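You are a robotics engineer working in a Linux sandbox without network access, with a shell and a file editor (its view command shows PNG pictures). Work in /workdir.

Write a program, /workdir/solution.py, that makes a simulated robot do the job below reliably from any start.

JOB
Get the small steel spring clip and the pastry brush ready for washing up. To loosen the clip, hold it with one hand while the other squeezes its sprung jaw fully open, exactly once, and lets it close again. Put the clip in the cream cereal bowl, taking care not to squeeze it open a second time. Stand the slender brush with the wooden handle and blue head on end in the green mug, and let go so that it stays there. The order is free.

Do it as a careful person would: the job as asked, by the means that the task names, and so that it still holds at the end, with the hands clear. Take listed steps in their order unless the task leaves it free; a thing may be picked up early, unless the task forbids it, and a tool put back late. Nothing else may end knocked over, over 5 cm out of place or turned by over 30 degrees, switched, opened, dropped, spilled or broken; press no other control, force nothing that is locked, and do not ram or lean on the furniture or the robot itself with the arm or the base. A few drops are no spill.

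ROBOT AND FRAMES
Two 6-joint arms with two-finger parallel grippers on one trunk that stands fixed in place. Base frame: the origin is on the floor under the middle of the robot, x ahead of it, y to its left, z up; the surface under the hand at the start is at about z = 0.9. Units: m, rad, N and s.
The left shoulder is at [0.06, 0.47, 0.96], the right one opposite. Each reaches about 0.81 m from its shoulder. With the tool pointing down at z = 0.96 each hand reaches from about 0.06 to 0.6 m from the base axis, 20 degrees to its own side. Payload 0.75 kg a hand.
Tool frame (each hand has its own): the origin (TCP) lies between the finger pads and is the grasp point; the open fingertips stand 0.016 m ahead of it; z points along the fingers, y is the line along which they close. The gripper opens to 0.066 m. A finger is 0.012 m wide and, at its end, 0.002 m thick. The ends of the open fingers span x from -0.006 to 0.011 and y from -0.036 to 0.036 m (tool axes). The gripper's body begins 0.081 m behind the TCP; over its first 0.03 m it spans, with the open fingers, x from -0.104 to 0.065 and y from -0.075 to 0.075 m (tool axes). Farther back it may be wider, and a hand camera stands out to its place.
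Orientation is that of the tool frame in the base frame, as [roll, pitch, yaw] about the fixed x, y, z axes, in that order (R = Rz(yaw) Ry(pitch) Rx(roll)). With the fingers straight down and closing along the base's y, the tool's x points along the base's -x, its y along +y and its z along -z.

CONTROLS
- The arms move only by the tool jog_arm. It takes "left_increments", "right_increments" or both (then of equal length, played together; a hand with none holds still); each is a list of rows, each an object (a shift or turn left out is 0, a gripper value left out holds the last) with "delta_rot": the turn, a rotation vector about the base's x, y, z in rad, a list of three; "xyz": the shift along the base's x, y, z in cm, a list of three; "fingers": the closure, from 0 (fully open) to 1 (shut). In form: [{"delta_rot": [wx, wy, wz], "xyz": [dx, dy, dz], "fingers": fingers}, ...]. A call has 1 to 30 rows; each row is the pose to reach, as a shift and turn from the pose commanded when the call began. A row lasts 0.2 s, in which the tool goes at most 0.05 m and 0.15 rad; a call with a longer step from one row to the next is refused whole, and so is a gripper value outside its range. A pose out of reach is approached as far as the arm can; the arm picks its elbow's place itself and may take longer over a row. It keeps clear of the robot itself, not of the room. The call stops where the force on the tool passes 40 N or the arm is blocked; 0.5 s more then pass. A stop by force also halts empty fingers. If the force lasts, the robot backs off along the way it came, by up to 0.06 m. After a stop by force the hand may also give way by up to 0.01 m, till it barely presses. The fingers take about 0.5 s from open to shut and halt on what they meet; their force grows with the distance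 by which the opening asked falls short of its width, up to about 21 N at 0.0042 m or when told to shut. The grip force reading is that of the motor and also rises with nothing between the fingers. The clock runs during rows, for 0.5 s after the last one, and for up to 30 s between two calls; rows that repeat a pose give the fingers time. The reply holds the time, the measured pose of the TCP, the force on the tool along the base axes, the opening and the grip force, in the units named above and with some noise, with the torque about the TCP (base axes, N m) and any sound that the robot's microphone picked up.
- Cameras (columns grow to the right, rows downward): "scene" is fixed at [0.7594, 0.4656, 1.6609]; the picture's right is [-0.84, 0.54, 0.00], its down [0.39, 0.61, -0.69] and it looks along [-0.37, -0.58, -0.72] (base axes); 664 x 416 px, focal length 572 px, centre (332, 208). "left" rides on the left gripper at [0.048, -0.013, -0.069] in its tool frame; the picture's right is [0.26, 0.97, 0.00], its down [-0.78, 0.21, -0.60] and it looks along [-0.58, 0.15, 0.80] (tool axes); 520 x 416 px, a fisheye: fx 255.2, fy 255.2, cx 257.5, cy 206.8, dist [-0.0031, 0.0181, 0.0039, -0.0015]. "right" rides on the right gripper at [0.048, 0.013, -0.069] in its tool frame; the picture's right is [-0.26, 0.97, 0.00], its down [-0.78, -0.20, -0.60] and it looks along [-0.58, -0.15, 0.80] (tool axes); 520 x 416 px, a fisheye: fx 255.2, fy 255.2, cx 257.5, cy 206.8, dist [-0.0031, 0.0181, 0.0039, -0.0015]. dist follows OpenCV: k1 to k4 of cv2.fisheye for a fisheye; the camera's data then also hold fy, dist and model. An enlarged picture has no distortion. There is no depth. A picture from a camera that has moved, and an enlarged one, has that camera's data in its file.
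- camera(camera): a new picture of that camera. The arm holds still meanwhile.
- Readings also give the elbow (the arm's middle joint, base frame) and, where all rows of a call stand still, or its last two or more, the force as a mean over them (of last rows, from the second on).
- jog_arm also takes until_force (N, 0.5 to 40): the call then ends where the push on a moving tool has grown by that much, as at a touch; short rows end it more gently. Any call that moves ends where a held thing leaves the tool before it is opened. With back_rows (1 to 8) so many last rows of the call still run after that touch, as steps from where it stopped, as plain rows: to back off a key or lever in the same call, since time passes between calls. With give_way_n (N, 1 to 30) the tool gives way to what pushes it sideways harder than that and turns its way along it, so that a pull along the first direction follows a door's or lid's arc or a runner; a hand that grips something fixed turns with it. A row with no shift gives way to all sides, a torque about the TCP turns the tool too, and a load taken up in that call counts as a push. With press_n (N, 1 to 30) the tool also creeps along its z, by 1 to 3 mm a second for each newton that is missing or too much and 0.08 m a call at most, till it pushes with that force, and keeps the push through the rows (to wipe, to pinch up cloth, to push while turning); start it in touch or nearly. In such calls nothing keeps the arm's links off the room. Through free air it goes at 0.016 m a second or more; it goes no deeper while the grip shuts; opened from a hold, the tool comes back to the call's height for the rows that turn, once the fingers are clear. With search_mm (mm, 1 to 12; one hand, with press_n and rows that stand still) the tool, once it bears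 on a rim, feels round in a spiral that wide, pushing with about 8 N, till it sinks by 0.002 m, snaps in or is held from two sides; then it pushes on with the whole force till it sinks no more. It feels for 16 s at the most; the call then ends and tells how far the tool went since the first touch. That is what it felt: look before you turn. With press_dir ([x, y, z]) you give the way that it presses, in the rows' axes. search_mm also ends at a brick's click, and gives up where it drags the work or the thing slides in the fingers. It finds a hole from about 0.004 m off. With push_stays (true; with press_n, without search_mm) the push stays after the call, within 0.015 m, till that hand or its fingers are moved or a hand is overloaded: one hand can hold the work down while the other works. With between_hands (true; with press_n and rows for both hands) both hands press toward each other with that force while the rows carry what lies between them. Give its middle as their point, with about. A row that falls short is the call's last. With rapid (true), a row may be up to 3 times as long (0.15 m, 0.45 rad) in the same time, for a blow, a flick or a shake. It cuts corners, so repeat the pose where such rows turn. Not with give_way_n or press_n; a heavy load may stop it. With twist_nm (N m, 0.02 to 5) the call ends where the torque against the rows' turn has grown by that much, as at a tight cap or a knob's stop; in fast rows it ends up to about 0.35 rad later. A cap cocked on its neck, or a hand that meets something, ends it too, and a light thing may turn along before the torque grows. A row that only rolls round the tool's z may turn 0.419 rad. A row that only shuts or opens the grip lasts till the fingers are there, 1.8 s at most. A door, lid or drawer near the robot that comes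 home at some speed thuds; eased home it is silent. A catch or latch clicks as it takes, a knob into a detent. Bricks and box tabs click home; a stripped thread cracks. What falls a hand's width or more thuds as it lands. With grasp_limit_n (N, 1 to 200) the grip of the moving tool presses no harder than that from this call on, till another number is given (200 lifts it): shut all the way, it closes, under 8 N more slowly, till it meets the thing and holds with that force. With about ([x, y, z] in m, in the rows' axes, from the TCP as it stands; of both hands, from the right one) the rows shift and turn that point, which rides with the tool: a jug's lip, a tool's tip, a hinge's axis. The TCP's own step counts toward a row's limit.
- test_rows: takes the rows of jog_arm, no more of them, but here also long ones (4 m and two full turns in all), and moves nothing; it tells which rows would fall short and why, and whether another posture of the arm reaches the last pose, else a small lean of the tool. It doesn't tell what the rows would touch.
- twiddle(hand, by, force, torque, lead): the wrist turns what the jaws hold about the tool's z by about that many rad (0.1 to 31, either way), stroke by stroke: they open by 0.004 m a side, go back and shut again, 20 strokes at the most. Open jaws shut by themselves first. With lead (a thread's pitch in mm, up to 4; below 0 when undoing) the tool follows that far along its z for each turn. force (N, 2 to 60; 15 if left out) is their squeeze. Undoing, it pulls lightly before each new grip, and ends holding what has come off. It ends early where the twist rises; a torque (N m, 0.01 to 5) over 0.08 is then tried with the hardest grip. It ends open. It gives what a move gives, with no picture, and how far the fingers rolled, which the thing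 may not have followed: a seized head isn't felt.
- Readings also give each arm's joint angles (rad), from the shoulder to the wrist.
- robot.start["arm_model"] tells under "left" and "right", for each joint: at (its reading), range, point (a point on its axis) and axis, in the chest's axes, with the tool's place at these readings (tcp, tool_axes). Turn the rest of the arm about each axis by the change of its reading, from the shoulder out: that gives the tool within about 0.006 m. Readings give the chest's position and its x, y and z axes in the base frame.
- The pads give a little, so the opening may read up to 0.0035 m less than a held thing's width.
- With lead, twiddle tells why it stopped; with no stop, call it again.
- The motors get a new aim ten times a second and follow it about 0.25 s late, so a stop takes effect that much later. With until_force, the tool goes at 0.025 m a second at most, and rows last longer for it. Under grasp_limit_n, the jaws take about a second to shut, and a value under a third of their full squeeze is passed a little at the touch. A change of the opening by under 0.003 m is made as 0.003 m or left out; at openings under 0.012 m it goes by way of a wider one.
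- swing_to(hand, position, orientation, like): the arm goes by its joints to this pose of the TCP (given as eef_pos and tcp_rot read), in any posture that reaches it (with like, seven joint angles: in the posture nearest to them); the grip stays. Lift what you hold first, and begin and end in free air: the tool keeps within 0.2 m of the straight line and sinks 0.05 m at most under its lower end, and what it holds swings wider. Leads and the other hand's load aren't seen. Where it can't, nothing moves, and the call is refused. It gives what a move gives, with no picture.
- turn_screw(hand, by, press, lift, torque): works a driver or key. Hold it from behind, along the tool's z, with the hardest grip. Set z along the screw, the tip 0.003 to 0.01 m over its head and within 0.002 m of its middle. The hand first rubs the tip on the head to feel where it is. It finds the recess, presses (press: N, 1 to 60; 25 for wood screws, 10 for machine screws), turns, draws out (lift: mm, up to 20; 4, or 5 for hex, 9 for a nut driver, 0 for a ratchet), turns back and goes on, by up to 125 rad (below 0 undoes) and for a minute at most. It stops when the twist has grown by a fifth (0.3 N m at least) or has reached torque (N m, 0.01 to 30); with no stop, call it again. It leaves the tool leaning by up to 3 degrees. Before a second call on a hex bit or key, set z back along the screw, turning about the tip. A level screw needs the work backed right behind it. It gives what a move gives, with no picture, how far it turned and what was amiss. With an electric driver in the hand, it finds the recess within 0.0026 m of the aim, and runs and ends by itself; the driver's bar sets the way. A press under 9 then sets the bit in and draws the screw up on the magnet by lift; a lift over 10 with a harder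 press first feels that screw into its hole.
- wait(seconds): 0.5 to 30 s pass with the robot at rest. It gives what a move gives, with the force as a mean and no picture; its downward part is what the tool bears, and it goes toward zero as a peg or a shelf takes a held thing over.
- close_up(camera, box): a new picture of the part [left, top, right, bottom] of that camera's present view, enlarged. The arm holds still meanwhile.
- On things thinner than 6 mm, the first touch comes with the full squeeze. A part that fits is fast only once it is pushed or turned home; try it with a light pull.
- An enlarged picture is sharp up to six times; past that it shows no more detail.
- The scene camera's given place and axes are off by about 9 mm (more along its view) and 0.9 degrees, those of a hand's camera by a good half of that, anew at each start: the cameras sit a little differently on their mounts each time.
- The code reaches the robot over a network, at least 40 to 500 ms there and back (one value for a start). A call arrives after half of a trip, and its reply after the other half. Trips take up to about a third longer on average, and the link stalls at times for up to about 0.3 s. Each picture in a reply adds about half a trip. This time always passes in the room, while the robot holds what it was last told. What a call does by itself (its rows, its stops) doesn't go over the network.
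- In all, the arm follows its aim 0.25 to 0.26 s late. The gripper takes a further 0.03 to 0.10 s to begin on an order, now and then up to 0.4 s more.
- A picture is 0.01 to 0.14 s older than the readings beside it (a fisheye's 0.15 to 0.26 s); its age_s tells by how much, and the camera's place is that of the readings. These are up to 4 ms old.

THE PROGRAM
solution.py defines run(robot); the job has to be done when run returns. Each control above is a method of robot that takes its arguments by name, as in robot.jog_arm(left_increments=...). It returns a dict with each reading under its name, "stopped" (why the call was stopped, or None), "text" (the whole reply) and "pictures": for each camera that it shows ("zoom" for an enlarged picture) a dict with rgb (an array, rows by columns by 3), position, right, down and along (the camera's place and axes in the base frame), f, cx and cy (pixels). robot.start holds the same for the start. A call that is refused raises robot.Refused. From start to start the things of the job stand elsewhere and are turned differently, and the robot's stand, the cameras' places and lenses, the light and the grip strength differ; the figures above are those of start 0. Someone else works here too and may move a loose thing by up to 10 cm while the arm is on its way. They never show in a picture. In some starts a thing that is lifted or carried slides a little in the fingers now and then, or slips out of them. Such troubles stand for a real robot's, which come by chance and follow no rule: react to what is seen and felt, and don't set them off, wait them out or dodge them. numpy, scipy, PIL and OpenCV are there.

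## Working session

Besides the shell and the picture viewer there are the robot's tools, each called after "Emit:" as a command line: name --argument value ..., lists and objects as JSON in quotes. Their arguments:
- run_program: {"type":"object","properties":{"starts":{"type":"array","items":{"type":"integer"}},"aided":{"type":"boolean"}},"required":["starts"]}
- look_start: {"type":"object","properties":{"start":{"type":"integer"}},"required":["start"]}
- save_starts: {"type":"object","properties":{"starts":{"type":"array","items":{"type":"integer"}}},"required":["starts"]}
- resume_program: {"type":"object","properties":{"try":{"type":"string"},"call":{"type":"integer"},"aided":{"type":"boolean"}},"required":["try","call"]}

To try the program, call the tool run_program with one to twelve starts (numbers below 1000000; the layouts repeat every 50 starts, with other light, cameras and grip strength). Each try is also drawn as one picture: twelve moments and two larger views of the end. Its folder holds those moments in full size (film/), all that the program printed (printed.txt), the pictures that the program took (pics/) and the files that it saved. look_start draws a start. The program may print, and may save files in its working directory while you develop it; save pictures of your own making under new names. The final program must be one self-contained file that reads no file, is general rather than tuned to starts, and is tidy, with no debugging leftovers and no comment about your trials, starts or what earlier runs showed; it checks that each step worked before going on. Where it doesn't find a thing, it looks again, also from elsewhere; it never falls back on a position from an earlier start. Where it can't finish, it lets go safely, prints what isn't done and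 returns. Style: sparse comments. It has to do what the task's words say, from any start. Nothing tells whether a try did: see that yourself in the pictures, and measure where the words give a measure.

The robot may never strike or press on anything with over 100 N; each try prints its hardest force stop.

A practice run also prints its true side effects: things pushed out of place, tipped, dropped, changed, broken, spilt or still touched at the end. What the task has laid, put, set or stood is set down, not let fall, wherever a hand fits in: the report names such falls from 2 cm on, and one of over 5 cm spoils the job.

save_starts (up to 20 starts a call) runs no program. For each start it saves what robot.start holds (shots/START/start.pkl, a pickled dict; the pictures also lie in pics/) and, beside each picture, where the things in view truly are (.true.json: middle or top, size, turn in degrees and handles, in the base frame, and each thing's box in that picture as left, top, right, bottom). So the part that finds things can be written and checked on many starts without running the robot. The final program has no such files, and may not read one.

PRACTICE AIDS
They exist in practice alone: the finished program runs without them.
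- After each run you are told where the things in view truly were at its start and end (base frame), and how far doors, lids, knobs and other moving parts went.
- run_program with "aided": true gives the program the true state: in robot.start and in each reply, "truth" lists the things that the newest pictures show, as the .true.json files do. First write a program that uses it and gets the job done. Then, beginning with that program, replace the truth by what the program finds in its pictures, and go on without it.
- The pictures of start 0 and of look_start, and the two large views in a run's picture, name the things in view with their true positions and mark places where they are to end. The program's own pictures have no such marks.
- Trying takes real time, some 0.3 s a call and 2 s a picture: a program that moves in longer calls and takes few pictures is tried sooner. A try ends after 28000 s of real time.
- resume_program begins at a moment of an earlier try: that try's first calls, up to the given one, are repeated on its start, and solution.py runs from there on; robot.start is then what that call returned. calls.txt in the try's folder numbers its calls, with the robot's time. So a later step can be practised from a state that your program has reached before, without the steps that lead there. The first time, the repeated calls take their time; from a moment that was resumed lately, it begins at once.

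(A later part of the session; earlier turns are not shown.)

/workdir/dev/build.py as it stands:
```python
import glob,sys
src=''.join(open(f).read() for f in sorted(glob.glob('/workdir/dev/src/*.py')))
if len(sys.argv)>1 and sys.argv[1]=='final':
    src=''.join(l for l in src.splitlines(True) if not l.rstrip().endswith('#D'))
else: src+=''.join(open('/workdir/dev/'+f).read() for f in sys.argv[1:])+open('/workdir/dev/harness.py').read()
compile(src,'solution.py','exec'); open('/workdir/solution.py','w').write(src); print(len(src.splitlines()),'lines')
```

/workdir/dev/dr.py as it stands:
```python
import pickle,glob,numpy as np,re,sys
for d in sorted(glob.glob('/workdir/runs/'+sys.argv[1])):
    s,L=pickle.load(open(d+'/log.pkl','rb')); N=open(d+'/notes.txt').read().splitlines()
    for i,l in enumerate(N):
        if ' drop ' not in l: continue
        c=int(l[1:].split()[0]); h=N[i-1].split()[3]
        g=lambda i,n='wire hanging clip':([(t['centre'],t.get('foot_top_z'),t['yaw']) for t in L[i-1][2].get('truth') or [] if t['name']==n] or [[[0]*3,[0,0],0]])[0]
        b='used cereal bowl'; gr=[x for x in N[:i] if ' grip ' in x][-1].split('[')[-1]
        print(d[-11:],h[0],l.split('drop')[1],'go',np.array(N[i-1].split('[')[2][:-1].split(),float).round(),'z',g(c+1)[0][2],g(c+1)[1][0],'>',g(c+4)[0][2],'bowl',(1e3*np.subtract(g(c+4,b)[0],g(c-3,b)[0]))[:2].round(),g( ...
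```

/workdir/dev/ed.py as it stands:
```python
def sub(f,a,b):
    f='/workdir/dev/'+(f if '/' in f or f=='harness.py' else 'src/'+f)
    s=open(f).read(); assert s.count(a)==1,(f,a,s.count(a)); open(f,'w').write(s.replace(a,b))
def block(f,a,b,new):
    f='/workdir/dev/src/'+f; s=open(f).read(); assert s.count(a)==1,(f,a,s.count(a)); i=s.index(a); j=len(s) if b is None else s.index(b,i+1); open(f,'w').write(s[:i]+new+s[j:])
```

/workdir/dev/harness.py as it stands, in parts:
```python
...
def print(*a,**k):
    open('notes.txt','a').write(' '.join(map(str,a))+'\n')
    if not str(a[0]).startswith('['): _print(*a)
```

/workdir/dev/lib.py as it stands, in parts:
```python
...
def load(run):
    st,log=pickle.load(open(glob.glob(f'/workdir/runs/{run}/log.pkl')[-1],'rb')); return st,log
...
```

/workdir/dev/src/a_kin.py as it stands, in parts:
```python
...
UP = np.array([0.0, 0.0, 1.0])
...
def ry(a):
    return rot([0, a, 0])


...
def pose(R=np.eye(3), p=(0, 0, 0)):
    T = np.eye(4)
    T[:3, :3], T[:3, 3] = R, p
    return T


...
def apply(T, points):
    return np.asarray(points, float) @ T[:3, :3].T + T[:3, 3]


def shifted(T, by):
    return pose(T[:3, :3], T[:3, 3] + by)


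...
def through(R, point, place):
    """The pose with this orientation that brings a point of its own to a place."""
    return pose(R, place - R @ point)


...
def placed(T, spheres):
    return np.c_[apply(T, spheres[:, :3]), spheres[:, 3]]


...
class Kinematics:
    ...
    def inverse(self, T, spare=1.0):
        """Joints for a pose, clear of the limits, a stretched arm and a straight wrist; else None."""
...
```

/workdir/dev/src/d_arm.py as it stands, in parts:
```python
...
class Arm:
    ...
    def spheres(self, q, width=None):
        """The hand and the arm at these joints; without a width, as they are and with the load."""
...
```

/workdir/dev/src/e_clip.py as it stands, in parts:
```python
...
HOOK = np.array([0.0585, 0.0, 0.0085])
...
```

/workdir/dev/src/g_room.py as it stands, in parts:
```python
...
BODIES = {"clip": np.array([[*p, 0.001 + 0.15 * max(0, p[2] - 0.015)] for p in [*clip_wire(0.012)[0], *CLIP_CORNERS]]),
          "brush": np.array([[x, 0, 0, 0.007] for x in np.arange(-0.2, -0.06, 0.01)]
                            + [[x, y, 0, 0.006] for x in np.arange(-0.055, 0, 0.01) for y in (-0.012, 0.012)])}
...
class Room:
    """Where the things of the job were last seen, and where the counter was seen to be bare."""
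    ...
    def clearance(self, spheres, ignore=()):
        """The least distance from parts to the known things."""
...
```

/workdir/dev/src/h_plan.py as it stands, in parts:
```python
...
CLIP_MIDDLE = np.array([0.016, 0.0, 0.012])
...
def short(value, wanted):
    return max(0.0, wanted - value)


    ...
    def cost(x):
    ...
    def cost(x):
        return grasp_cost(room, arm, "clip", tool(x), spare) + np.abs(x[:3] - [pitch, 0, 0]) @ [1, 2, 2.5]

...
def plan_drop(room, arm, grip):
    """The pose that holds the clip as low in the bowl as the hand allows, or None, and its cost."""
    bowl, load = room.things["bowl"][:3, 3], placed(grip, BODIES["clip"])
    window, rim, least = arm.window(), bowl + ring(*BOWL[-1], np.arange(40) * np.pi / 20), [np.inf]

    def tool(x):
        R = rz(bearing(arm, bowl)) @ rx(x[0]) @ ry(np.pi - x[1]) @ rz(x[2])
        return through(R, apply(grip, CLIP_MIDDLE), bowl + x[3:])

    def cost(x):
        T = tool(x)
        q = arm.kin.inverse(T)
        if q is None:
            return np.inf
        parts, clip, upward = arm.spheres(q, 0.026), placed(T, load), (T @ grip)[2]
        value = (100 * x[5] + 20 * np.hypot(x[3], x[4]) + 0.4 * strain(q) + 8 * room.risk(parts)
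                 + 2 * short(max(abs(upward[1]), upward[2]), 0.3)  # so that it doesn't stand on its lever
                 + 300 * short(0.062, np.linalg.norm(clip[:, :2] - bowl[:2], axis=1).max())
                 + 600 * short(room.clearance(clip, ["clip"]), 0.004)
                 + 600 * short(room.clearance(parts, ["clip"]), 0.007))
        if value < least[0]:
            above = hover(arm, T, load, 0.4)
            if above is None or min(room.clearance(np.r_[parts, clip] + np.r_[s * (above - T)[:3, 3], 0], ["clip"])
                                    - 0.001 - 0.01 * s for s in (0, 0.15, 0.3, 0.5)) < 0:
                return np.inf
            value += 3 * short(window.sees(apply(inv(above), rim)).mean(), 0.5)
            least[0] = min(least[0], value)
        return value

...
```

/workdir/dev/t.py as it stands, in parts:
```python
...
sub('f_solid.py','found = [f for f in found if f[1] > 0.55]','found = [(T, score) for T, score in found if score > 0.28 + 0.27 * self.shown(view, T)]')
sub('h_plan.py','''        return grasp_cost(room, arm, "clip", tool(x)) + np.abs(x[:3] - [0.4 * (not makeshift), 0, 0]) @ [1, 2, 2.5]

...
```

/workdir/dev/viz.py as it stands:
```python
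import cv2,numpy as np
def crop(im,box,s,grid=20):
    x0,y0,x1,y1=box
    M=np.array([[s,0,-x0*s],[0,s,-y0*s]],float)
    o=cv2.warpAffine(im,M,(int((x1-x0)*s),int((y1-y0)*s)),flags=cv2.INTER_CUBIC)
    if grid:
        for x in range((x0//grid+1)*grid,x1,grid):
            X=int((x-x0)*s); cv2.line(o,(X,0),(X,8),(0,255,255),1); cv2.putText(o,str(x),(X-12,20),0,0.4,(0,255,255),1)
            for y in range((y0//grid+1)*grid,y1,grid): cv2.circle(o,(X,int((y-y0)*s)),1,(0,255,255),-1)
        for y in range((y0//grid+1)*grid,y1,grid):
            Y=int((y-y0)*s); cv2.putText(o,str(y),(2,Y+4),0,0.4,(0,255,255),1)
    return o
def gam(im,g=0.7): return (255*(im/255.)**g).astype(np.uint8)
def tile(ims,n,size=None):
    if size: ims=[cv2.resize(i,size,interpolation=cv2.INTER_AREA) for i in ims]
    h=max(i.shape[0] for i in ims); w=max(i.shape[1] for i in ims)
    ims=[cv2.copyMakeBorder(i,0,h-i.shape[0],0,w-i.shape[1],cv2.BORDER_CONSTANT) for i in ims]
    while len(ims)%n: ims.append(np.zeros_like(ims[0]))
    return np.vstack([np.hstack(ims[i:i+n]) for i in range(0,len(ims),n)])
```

View /workdir/runs/020_start433/film.png

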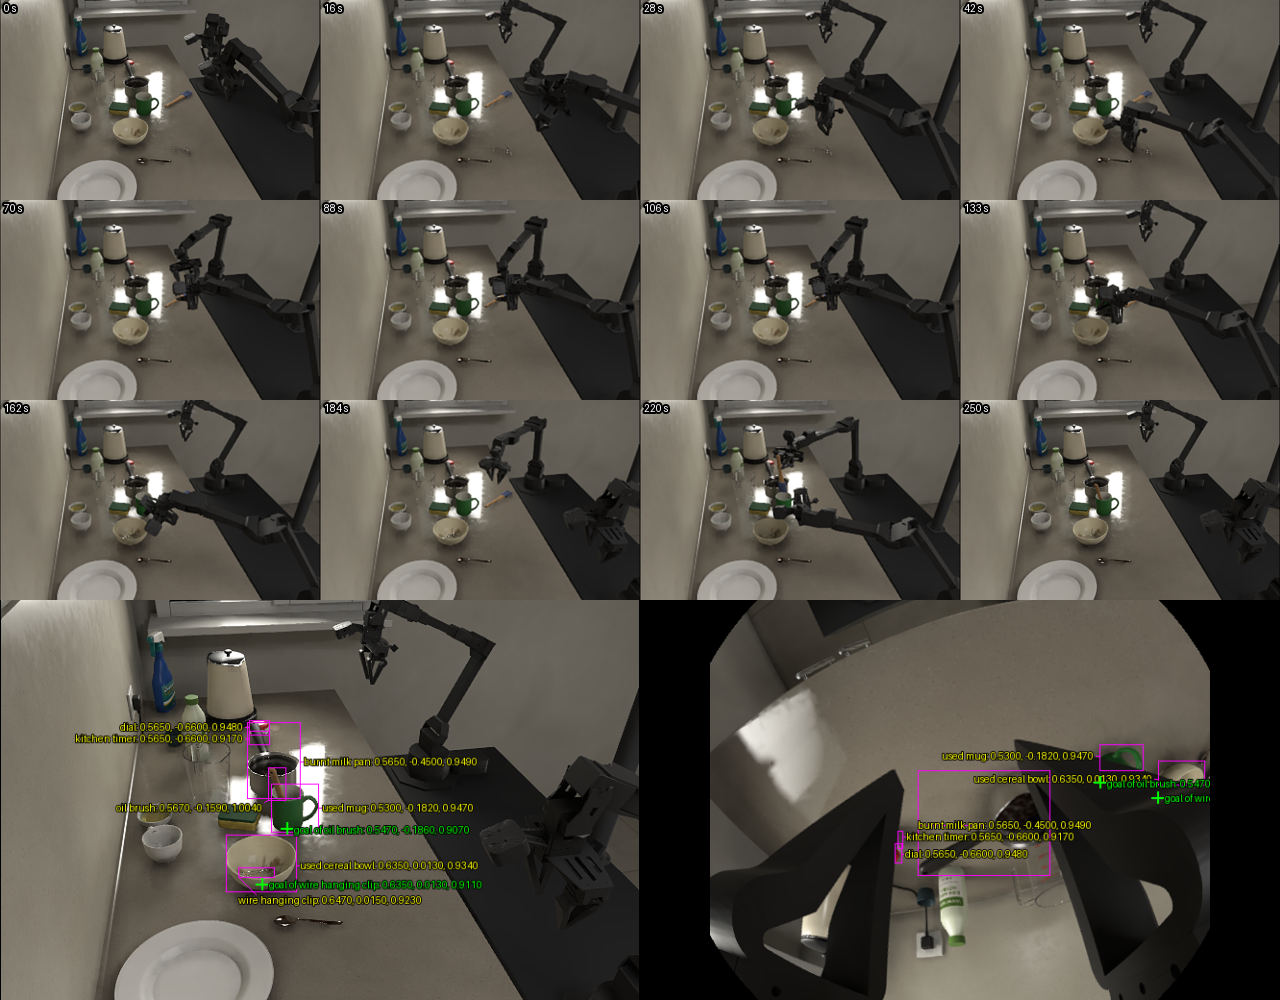

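Emit:
run_program --starts '[215,433]' --aided true

```text
start 215: the program ran to its end; ended at 330 s after 153 calls; force stops 0; side effects: none; picture: runs/021_start215/film.png
truly, at the start (base frame, m): wire hanging clip middle [0.52, 0.064, 0.906], turned -135.0 degrees; clip jaw middle [0.502, 0.081, 0.925], turned to -20.0 degrees (shut -20.0, open 24.0); used cereal bowl middle [0.618, 0.09, 0.934], turned -100.0 degrees; oil brush middle [0.411, -0.103, 0.906], turned -67.0 degrees; used mug middle [0.58, -0.136, 0.947], turned 0.0 degrees
truly, at the end (base frame, m): wire hanging clip middle [0.628, 0.092, 0.923], turned 167.0 degrees; used cereal bowl middle [0.618, 0.09, 0.934], turned -100.0 degrees; oil brush middle [0.59, -0.116, 1.004], turned -145.0 degrees; mug top [0.562, -0.136, 0.907], turned 0.0 degrees; dial middle [0.615, -0.56, 0.948], turned to 0.0 degrees (shut 0.0, open 355.0); kitchen timer middle [0.615, -0.56, 0.917], turned -90.0 degrees; burnt milk pan middle [0.615, -0.35, 0.949], turned -82.0 degrees
truly, parts that move: clip jaw turns from -20 (shut) to 24 (open) degrees: -20 at the start, -20 to 24 on the way, -20 at the end; dial turns from 0 (shut) to 355 (open) degrees: 0 at the start, 0 to 0 on the way, 0 at the end; cutlery unit drawer slides from 0 (shut) to 565 (open) mm: 0 at the start, 0 to 0 on the way, 0 at the end
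Done.

start 433: the program ran to its end; ended at 243 s after 118 calls; force stops 0; side effects: wire hanging clip was let fall 3 cm into its place; picture: runs/021_start433/film.png
truly, at the start (base frame, m): wire hanging clip middle [0.434, 0.126, 0.906], turned -115.0 degrees; clip jaw middle [0.412, 0.135, 0.925], turned to -20.0 degrees (shut -20.0, open 24.0); used cereal bowl middle [0.635, 0.013, 0.934], turned 51.0 degrees; oil brush middle [0.348, -0.264, 0.906], turned -145.0 degrees; mug top [0.547, -0.186, 0.907], turned 167.0 degrees; used mug middle [0.53, -0.182, 0.947], turned 167.0 degrees; used teaspoon middle [0.56, 0.16, 0.907], turned -10.0 degrees; cutlery unit drawer middle [0.498, 0.07, 0.777], slid to 0.0 (shut 0.0, open 0.565)
truly, at the end (base frame, m): wire hanging clip middle [0.644, 0.013, 0.919], turned -81.0 degrees; clip jaw middle [0.618, 0.007, 0.935], turned to -20.0 degrees (shut -20.0, open 24.0); used cereal bowl middle [0.635, 0.013, 0.934], turned 51.0 degrees; oil brush middle [0.578, -0.184, 0.997], turned -176.0 degrees; mug top [0.547, -0.186, 0.907], turned 167.0 degrees; burnt milk pan middle [0.565, -0.45, 0.949], turned -82.0 degrees; dial middle [0.565, -0.66, 0.948], turned to 0.0 degrees (shut 0.0, open 355.0); used mug middle [0.53, -0.182, 0.947], turned 167.0 degrees; kitchen timer middle [0.565, -0.66, 0.917], turned -90.0 degrees
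truly, parts that move: clip jaw turns from -20 (shut) to 24 (open) degrees: -20 at the start, -20 to 24 on the way, -20 at the end; cutlery unit drawer slides from 0 (shut) to 565 (open) mm: 0 at the start, 0 to 0 on the way, 0 at the end; dial turns from 0 (shut) to 355 (open) degrees: 0 at the start, 0 to 0 on the way, 0 at the end
Done.
```

```bash
cd /workdir/dev; python dr.py '018*'; python dr.py '019*' ; python dr.py '021*'
```

```text
018_start46 l  [-0.003 -0.001  0.046] go [-3. -2.  2.] z 0.944 0.902 > 0.924 bowl [0. 0.] 0.0 0.0 [  1. -23.   1.] [-2.5  0.3 -2.6]
018_start48 l  [-0.002 -0.     0.047] go [-1.  1.  3.] z 0.945 0.904 > 0.924 bowl [0. 0.] 0.0 0.0 [  1. -25.   1.] [-2.5  0.2 -2.2]
018_start49 l  [0.    0.    0.044] go [-0.  1. -0.] z 0.949 0.909 > 0.924 bowl [0. 0.] 0.0 0.0 [  1. -23.   2.] [-2.5  0.3 -2.6]
018_start50 l  [ 0.002 -0.     0.049] go [1. 0. 4.] z 0.948 0.909 > 0.941 bowl [1. 0.] 0.0 1.0 [  1. -24.   1.] [-2.4  0.5 -2.8]
018_start51 l  [-0.017  0.014  0.045] go [ 0.  2. -5.] z 0.95 0.907 > 0.923 bowl [0. 0.] 0.0 0.0 [  0. -11.   1.] [-2.4  0.8 -3. ]
018_start53 l  [0.001 0.001 0.035] go [-0.  1. -1.] z 0.928 0.888 > 0.919 bowl [2. 1.] 0.0 4.0 [ 1. -9.  1.] [-2.8  0.1 -2.2]
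018_start60 l  [-0.002 -0.003  0.039] go [-1. -0. -2.] z 0.94 0.897 > 0.923 bowl [0. 1.] 0.0 1.0 [  0. -13.  -0.] [-2.4  0.3 -2.5]
018_start69 l  [-0.005  0.009  0.04 ] go [-0.  2. -3.] z 0.939 0.895 > 0.923 bowl [0. 0.] 0.0 0.0 [  3. -25.   3.] [2.7 0.1 1.2]
018_start75 l  [-0.004 -0.002  0.057] go [-1.  2. 10.] z 0.959 0.919 > 0.925 bowl [0. 0.] 0.0 0.0 [  5. -34.   7.] [-2.4  0.1 -1.9]
018_start84 l  [-0.002  0.001  0.043] go [-2.  1.  0.] z 0.939 0.896 > 0.925 bowl [ 0. -2.] 0.0 -4.0 [ -2. -27.   1.] [2.7 0.1 1. ]
018_start92 l  [-0.001  0.002  0.044] go [-1.  2. -2.] z 0.951 0.912 > 0.928 bowl [0. 0.] 0.0 0.0 [ -2. -35.  -1.] [2.3 0.4 1.5]
018_start95 l  [-0.012  0.016  0.049] go [-1.  1. -2.] z 0.956 0.914 > 0.93 bowl [0. 0.] 0.0 0.0 [  0. -21.   1.] [2.3 0.8 1.8]
019_start52 l  [-0.009 -0.001  0.036] go [-3. -2. -5.] z 0.944 0.91 > 0.929 bowl [-1. -1.] 0.0 -1.0 [-89. -13. -19.] [2.5 0.4 1.5]
019_start71 l  [-0.    -0.001  0.044] go [-0. -1.  6.] z 0.949 0.916 > 0.929 bowl [0. 0.] 0.0 0.0 [87.  1. 27.] [-2.5  0.2 -2.6]
019_start78 l  [-0.004  0.007  0.043] go [ 0.  1. -3.] z 0.943 0.903 > 0.935 bowl [0. 0.] 0.0 0.0 [ -4. -24.  -3.] [2.4 0.3 1.7]
019_start80 l  [-0.    -0.001  0.034] go [ 0. -1. -2.] z 0.958 0.921 > 0.941 bowl [0. 0.] 0.0 0.0 [  -9. -123.  123.] [-2.6 -0.5 -1.5]
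019_start85 l  [-0.007  0.006  0.039] go [-1. -0.  1.] z 0.946 0.912 > 0.925 bowl [0. 0.] 0.0 0.0 [-83. -11. -25.] [2.4 0.3 1.3]
019_start87 l  [0.002 0.001 0.053] go [ 1.  1. 16.] z 0.949 0.909 > 0.919 bowl [0. 0.] 0.0 0.0 [ -4. -27.  -4.] [-3.1 -0.1 -1. ]
019_start88 l  [-0.003 -0.001  0.034] go [-1. -1. -1.] z 0.941 0.91 > 0.927 bowl [0. 0.] 0.0 0.0 [-86.  -8. -22.] [2.7 0.2 1.4]
21_start215 l  [-0.003 -0.003  0.044] go [-2. -0. -2.] z 0.941 0.9 > 0.923 bowl [0. 0.] 0.0 0.0 [ -1. -18.  -2.] [-2.6  0.3 -2.4]
21_start433 l  [-0.015  0.01   0.046] go [-1.  1. -3.] z 0.947 0.904 > 0.919 bowl [0. 0.] 0.0 0.0 [ -1. -10.  -1.] [-2.5  0.7 -2.9]
```

```bash
cd /workdir/dev; export OMP_NUM_THREADS=1 OPENBLAS_NUM_THREADS=1; cat truth.py; grep -n 'grip\|take\|drop' /workdir/runs/021_start433/notes.txt | cut -c1-200; grep "name 'name'" /workdir/runs/021_start433/notes.txt | sed -n 3p; cat > pd.py <<'EOF'
from lib import *
st,log=load('021_start433')
class R: start=st
L,Rr=Arm(R,'left'),Arm(R,'right'); L.other,Rr.other=Rr,L
def freefall(room,clip):
    for d in np.arange(0,0.06,0.001):
        if room.clearance(clip-[0,0,d,0],['clip'])<0: return d
    return 0.06
def grip(p): return through(ry(np.radians(p))@ry(np.pi),HOOK,np.array([0.0025,0,0.009]))
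def test(b,p,arm=L,fn=None):
    room=Room(); room.things['bowl']=pose(p=[*b,0.9]); arm.load,arm.grip,arm.width='clip',grip(p),0.0115
    T,v=(fn or plan_drop)(room,arm,arm.grip)
    if T is None: print(b,p,None); return
    q=arm.kin.inverse(T,0); clip=placed(T@arm.grip,BODIES['clip'])
    print(b,p,'d %.3f'%np.linalg.norm([*b,0.9]-arm.kin.shoulder),'mid',1e3*(apply(T@arm.grip,CLIP_MIDDLE)-[*b,0.9]),'free %.0f'%(1e3*freefall(room,clip)),'hand %.1f'%(1e3*room.clearance(arm.spheres(q,0.026))),'cost %.2f'%v,'up',(T@arm.grip)[2,:3],'q',q)
if __name__=='__main__':
  for b in ((0.635,0.013),(0.679,0.071),(0.618,0.09),(0.534,0.151),(0.718,0.177)):
    for p in (-10,-23,-35): test(b,p)
EOF
python pd.py
```

```text
import json,glob,pickle
def truth(s):
    T={}
    for c in ('left','right','scene'):
        for t in json.load(open(f'/workdir/shots/{s}/pics/000_{c}.true.json'))['things']:
            T.setdefault(t['name'],dict(t))
            if 'box' in t: T[t['name']]['box_'+c]=t['box']
    return T
def start(s): return pickle.load(open(f'/workdir/shots/{s}/start.pkl','rb'))
12:[9 16s] take clip False left 0.5859
24:[25 48s] grip 0.6177 0.012 [ 5.844 -0.026  6.694] [ 0.158 -6.418 -0.656]
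26:[27 60s] grip 0.5696 0.012 [ 6.162 -0.207  6.507] [-0.576 -7.487 -0.692]
55:[55 118s] grip 0.568 0.012 [ 6.19  -0.266  6.631] [-1.144 -8.297 -0.898]
58:[58 128s] grip 0.5488 0.012 [ 5.725 -0.119  6.925] [-0.549 -9.324 -0.797]
63:[63 138s] grip 0.568 0.012 [ 5.869 -0.04   6.803] [-1.181 -9.825 -0.938]
66:[64 145s] drop [-0.015  0.01   0.046]
70:[72 159s] take brush False right 0.5186
82:[91 198s] bgrip 0.815 (array([-6.358, -0.482,  5.607]), array([ 0.047,  0.018, -0.955]))
[55 118s] name 'name' [[-0.9914, 0.0127, 0.13023, 0.06305], [0.01139, 0.99988, -0.01082, -0.00078], [-0.13035, -0.00924, -0.99142, 0.02256]]
(0.635, 0.013) -10 d 0.737 mid [-0.42  9.77 48.07] free 6 hand 7.3 cost 5.37 up [0.68 0.55 0.49] q [ 0.68  0.92  0.63  0.13  0.67 -0.92]
(0.635, 0.013) -23 d 0.737 mid [-2.87  1.8  47.36] free 5 hand 7.1 cost 5.10 up [0.73 0.59 0.35] q [ 0.74  0.91  0.63 -0.13  0.68 -0.68]
(0.635, 0.013) -35 d 0.737 mid [-0.36  0.38 46.52] free 5 hand 7.2 cost 4.71 up [ 0.71 -0.65  0.27] q [0.61 0.88 0.69 0.06 0.68 0.92]
(0.679, 0.071) -10 d 0.739 mid [ 4.4   5.75 53.  ] free 12 hand 7.1 cost 5.51 up [0.63 0.63 0.45] q [ 0.6   0.93  0.63  0.03  0.6  -0.89]
(0.679, 0.071) -23 d 0.739 mid [-9.77  0.35 47.03] free 5 hand 7.3 cost 4.97 up [ 0.71 -0.6   0.38] q [0.52 0.91 0.63 0.07 0.71 0.78]
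(0.679, 0.071) -35 d 0.739 mid [-0.06  0.11 48.01] free 5 hand 7.6 cost 4.85 up [0.8  0.59 0.11] q [ 0.67  0.88  0.72 -0.4   0.61 -0.3 ]
(0.618, 0.09) -10 d 0.678 mid [-1.64  0.17 40.91] free 5 hand 7.2 cost 4.18 up [ 0.44 -0.53  0.73] q [0.52 0.86 0.67 0.1  0.97 0.89]
(0.618, 0.09) -23 d 0.678 mid [-0.36 -0.88 42.65] free 5 hand 7.0 cost 4.29 up [ 0.51 -0.59  0.63] q [0.52 0.77 0.83 0.09 0.87 1.06]
(0.618, 0.09) -35 d 0.678 mid [ 1.45  0.19 44.34] free 5 hand 7.4 cost 4.48 up [0.61 0.66 0.44] q [ 0.75  0.76  0.87 -0.44  0.83 -0.56]
(0.534, 0.151) -10 d 0.574 mid [-0.    0.98 34.81] free 5 hand 7.0 cost 3.50 up [ 0.25 -0.15  0.96] q [ 0.54  0.69  0.9  -0.09  1.41  1.63]
(0.534, 0.151) -23 d 0.574 mid [ 0.38  0.05 35.42] free 5 hand 7.3 cost 3.55 up [0.27 0.01 0.96] q [ 0.66  0.57  1.11 -0.07  1.36 -2.56]
(0.534, 0.151) -35 d 0.574 mid [-0.2   0.03 37.71] free 5 hand 7.4 cost 3.78 up [0.37 0.02 0.93] q [0.52 0.48 1.24 0.12 1.22 2.67]
(0.718, 0.177) -10 d 0.723 mid [-8.01 -7.58 46.63] free 5 hand 7.2 cost 4.96 up [ 0.57 -0.61  0.55] q [0.36 0.91 0.63 0.11 0.74 0.77]
(0.718, 0.177) -23 d 0.723 mid [ 0.7   0.67 45.46] free 5 hand 7.0 cost 4.86 up [ 0.6  -0.63  0.49] q [ 0.41  0.88  0.66 -0.22  0.81  1.35]
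(0.718, 0.177) -35 d 0.723 mid [-0.23  0.19 45.44] free 5 hand 7.1 cost 4.58 up [ 0.66 -0.66  0.36] q [ 0.37  0.82  0.77 -0.01  0.72  1.11]
```

```bash
cd /workdir/dev; export OMP_NUM_THREADS=1 OPENBLAS_NUM_THREADS=1; cat > e1.py <<'EOF'
from ed import *
sub('h_plan.py','''    """The pose that holds the clip as low in the bowl as the hand allows, or None, and its cost."""
''','''    """The pose that holds the clip as low in the bowl as the hand allows, or None, and its cost.
    Its free end is aimed a little too deep, since it swings in the fingers when it comes to rest on the bowl."""
''')
sub('h_plan.py','''        parts, clip, upward = arm.spheres(q, 0.026), placed(T, load), (T @ grip)[2]
''','''        parts, clip, upward = arm.spheres(q, 0.026), placed(shifted(T, 0.007 * UP), load), (T @ grip)[2]
        air = room.clearance(clip, ["clip"])
''')
sub('h_plan.py','''                 + 600 * short(room.clearance(clip, ["clip"]), 0.004)
                 + 600 * short(room.clearance(parts, ["clip"]), 0.007))
''','''                 + 80 * air + 600 * short(air, 0.004) + 600 * short(room.clearance(parts, ["clip"]), 0.007))
''')
EOF
python e1.py; python pd.py; grep -n 'plan_drop' src/*.py
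```

```text
(0.635, 0.013) -10 d 0.737 mid [-16.25   1.53  43.06] free 0 hand 8.2 cost 5.03 up [ 0.79 -0.39  0.46] q [0.64 0.92 0.63 0.11 0.66 0.38]
(0.635, 0.013) -23 d 0.737 mid [-4.08  3.37 43.04] free 0 hand 7.5 cost 4.87 up [ 0.83 -0.48  0.28] q [0.61 0.9  0.66 0.15 0.64 0.44]
(0.635, 0.013) -35 d 0.737 mid [-23.33  -1.49  42.92] free 0 hand 8.5 cost 5.20 up [ 0.84 -0.52  0.19] q [ 0.76  0.82  0.77 -0.51  0.78  1.41]
(0.679, 0.071) -10 d 0.739 mid [-20.23   1.11  44.83] free 0 hand 7.1 cost 5.27 up [ 0.78 -0.44  0.45] q [0.52 0.9  0.68 0.25 0.63 0.26]
(0.679, 0.071) -23 d 0.739 mid [-11.53   0.81  43.22] free 0 hand 7.5 cost 4.97 up [ 0.84 -0.47  0.28] q [0.49 0.91 0.65 0.32 0.67 0.23]
(0.679, 0.071) -35 d 0.739 mid [-3.9  -5.5  41.85] free 0 hand 7.5 cost 4.71 up [ 0.8  -0.56  0.21] q [ 0.56  0.91  0.63 -0.07  0.71  0.9 ]
(0.618, 0.09) -10 d 0.678 mid [ 0.54  0.18 36.05] free 0 hand 8.2 cost 3.97 up [ 0.51 -0.5   0.7 ] q [ 0.55  0.83  0.73 -0.01  0.9   0.94]
(0.618, 0.09) -23 d 0.678 mid [ 1.08 -1.17 37.51] free 0 hand 7.2 cost 4.11 up [ 0.58 -0.56  0.59] q [0.54 0.76 0.85 0.02 0.83 1.05]
(0.618, 0.09) -35 d 0.678 mid [-0.6  -2.19 37.07] free 0 hand 7.4 cost 4.15 up [ 0.55 -0.48  0.69] q [ 0.58  0.85  0.63 -0.11  1.17  1.69]
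(0.534, 0.151) -10 d 0.574 mid [ 0.27 -3.76 31.04] free 0 hand 7.5 cost 3.52 up [ 0.27 -0.24  0.93] q [ 0.63  0.62  1.05 -0.24  1.37  2.36]
(0.534, 0.151) -23 d 0.574 mid [-0.07 -1.75 29.86] free 0 hand 8.3 cost 3.35 up [0.31 0.01 0.95] q [0.53 0.61 1.05 0.06 1.42 2.6 ]
(0.534, 0.151) -35 d 0.574 mid [ 1.38  0.08 33.27] free 0 hand 7.0 cost 3.70 up [0.43 0.16 0.89] q [ 0.73  0.71  0.84 -0.18  1.45 -1.42]
(0.718, 0.177) -10 d 0.723 mid [-6.75 16.12 43.67] free 0 hand 7.3 cost 5.08 up [0.73 0.48 0.48] q [ 0.49  0.87  0.73 -0.31  0.66 -0.25]
(0.718, 0.177) -23 d 0.723 mid [ 3.72 13.35 41.94] free 0 hand 9.6 cost 4.86 up [0.74 0.54 0.39] q [ 0.46  0.89  0.66 -0.08  0.73 -0.7 ]
(0.718, 0.177) -35 d 0.723 mid [-7.11 -1.19 40.98] free 0 hand 7.4 cost 4.58 up [ 0.75 -0.59  0.3 ] q [ 0.39  0.82  0.77 -0.04  0.73  0.98]
src/h_plan.py:125:def plan_drop(room, arm, grip):
src/i_job.py:245:        plan = plan_drop(self.room, arm, arm.grip)[0] if self.squeezed else plan_meeting(self.room, arm)
```

```bash
cd /workdir/dev; python build.py; sed -i "s/np.round(L\[c-1\]\[2\]\[h+'_tcp_rot'\],1))/'jaw',[t.get('now') for t in L[c][2].get('truth') or [] if t['name']=='clip jaw'])/" dr.py; python dr.py '021*'
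```

```text
1964 lines
21_start215 l  [-0.003 -0.003  0.044] go [-2. -0. -2.] z 0.941 0.9 > 0.923 bowl [0. 0.] 0.0 0.0 [ -1. -18.  -2.] jaw [-20.0]
21_start433 l  [-0.015  0.01   0.046] go [-1.  1. -3.] z 0.947 0.904 > 0.919 bowl [0. 0.] 0.0 0.0 [ -1. -10.  -1.] jaw [-20.0]
```

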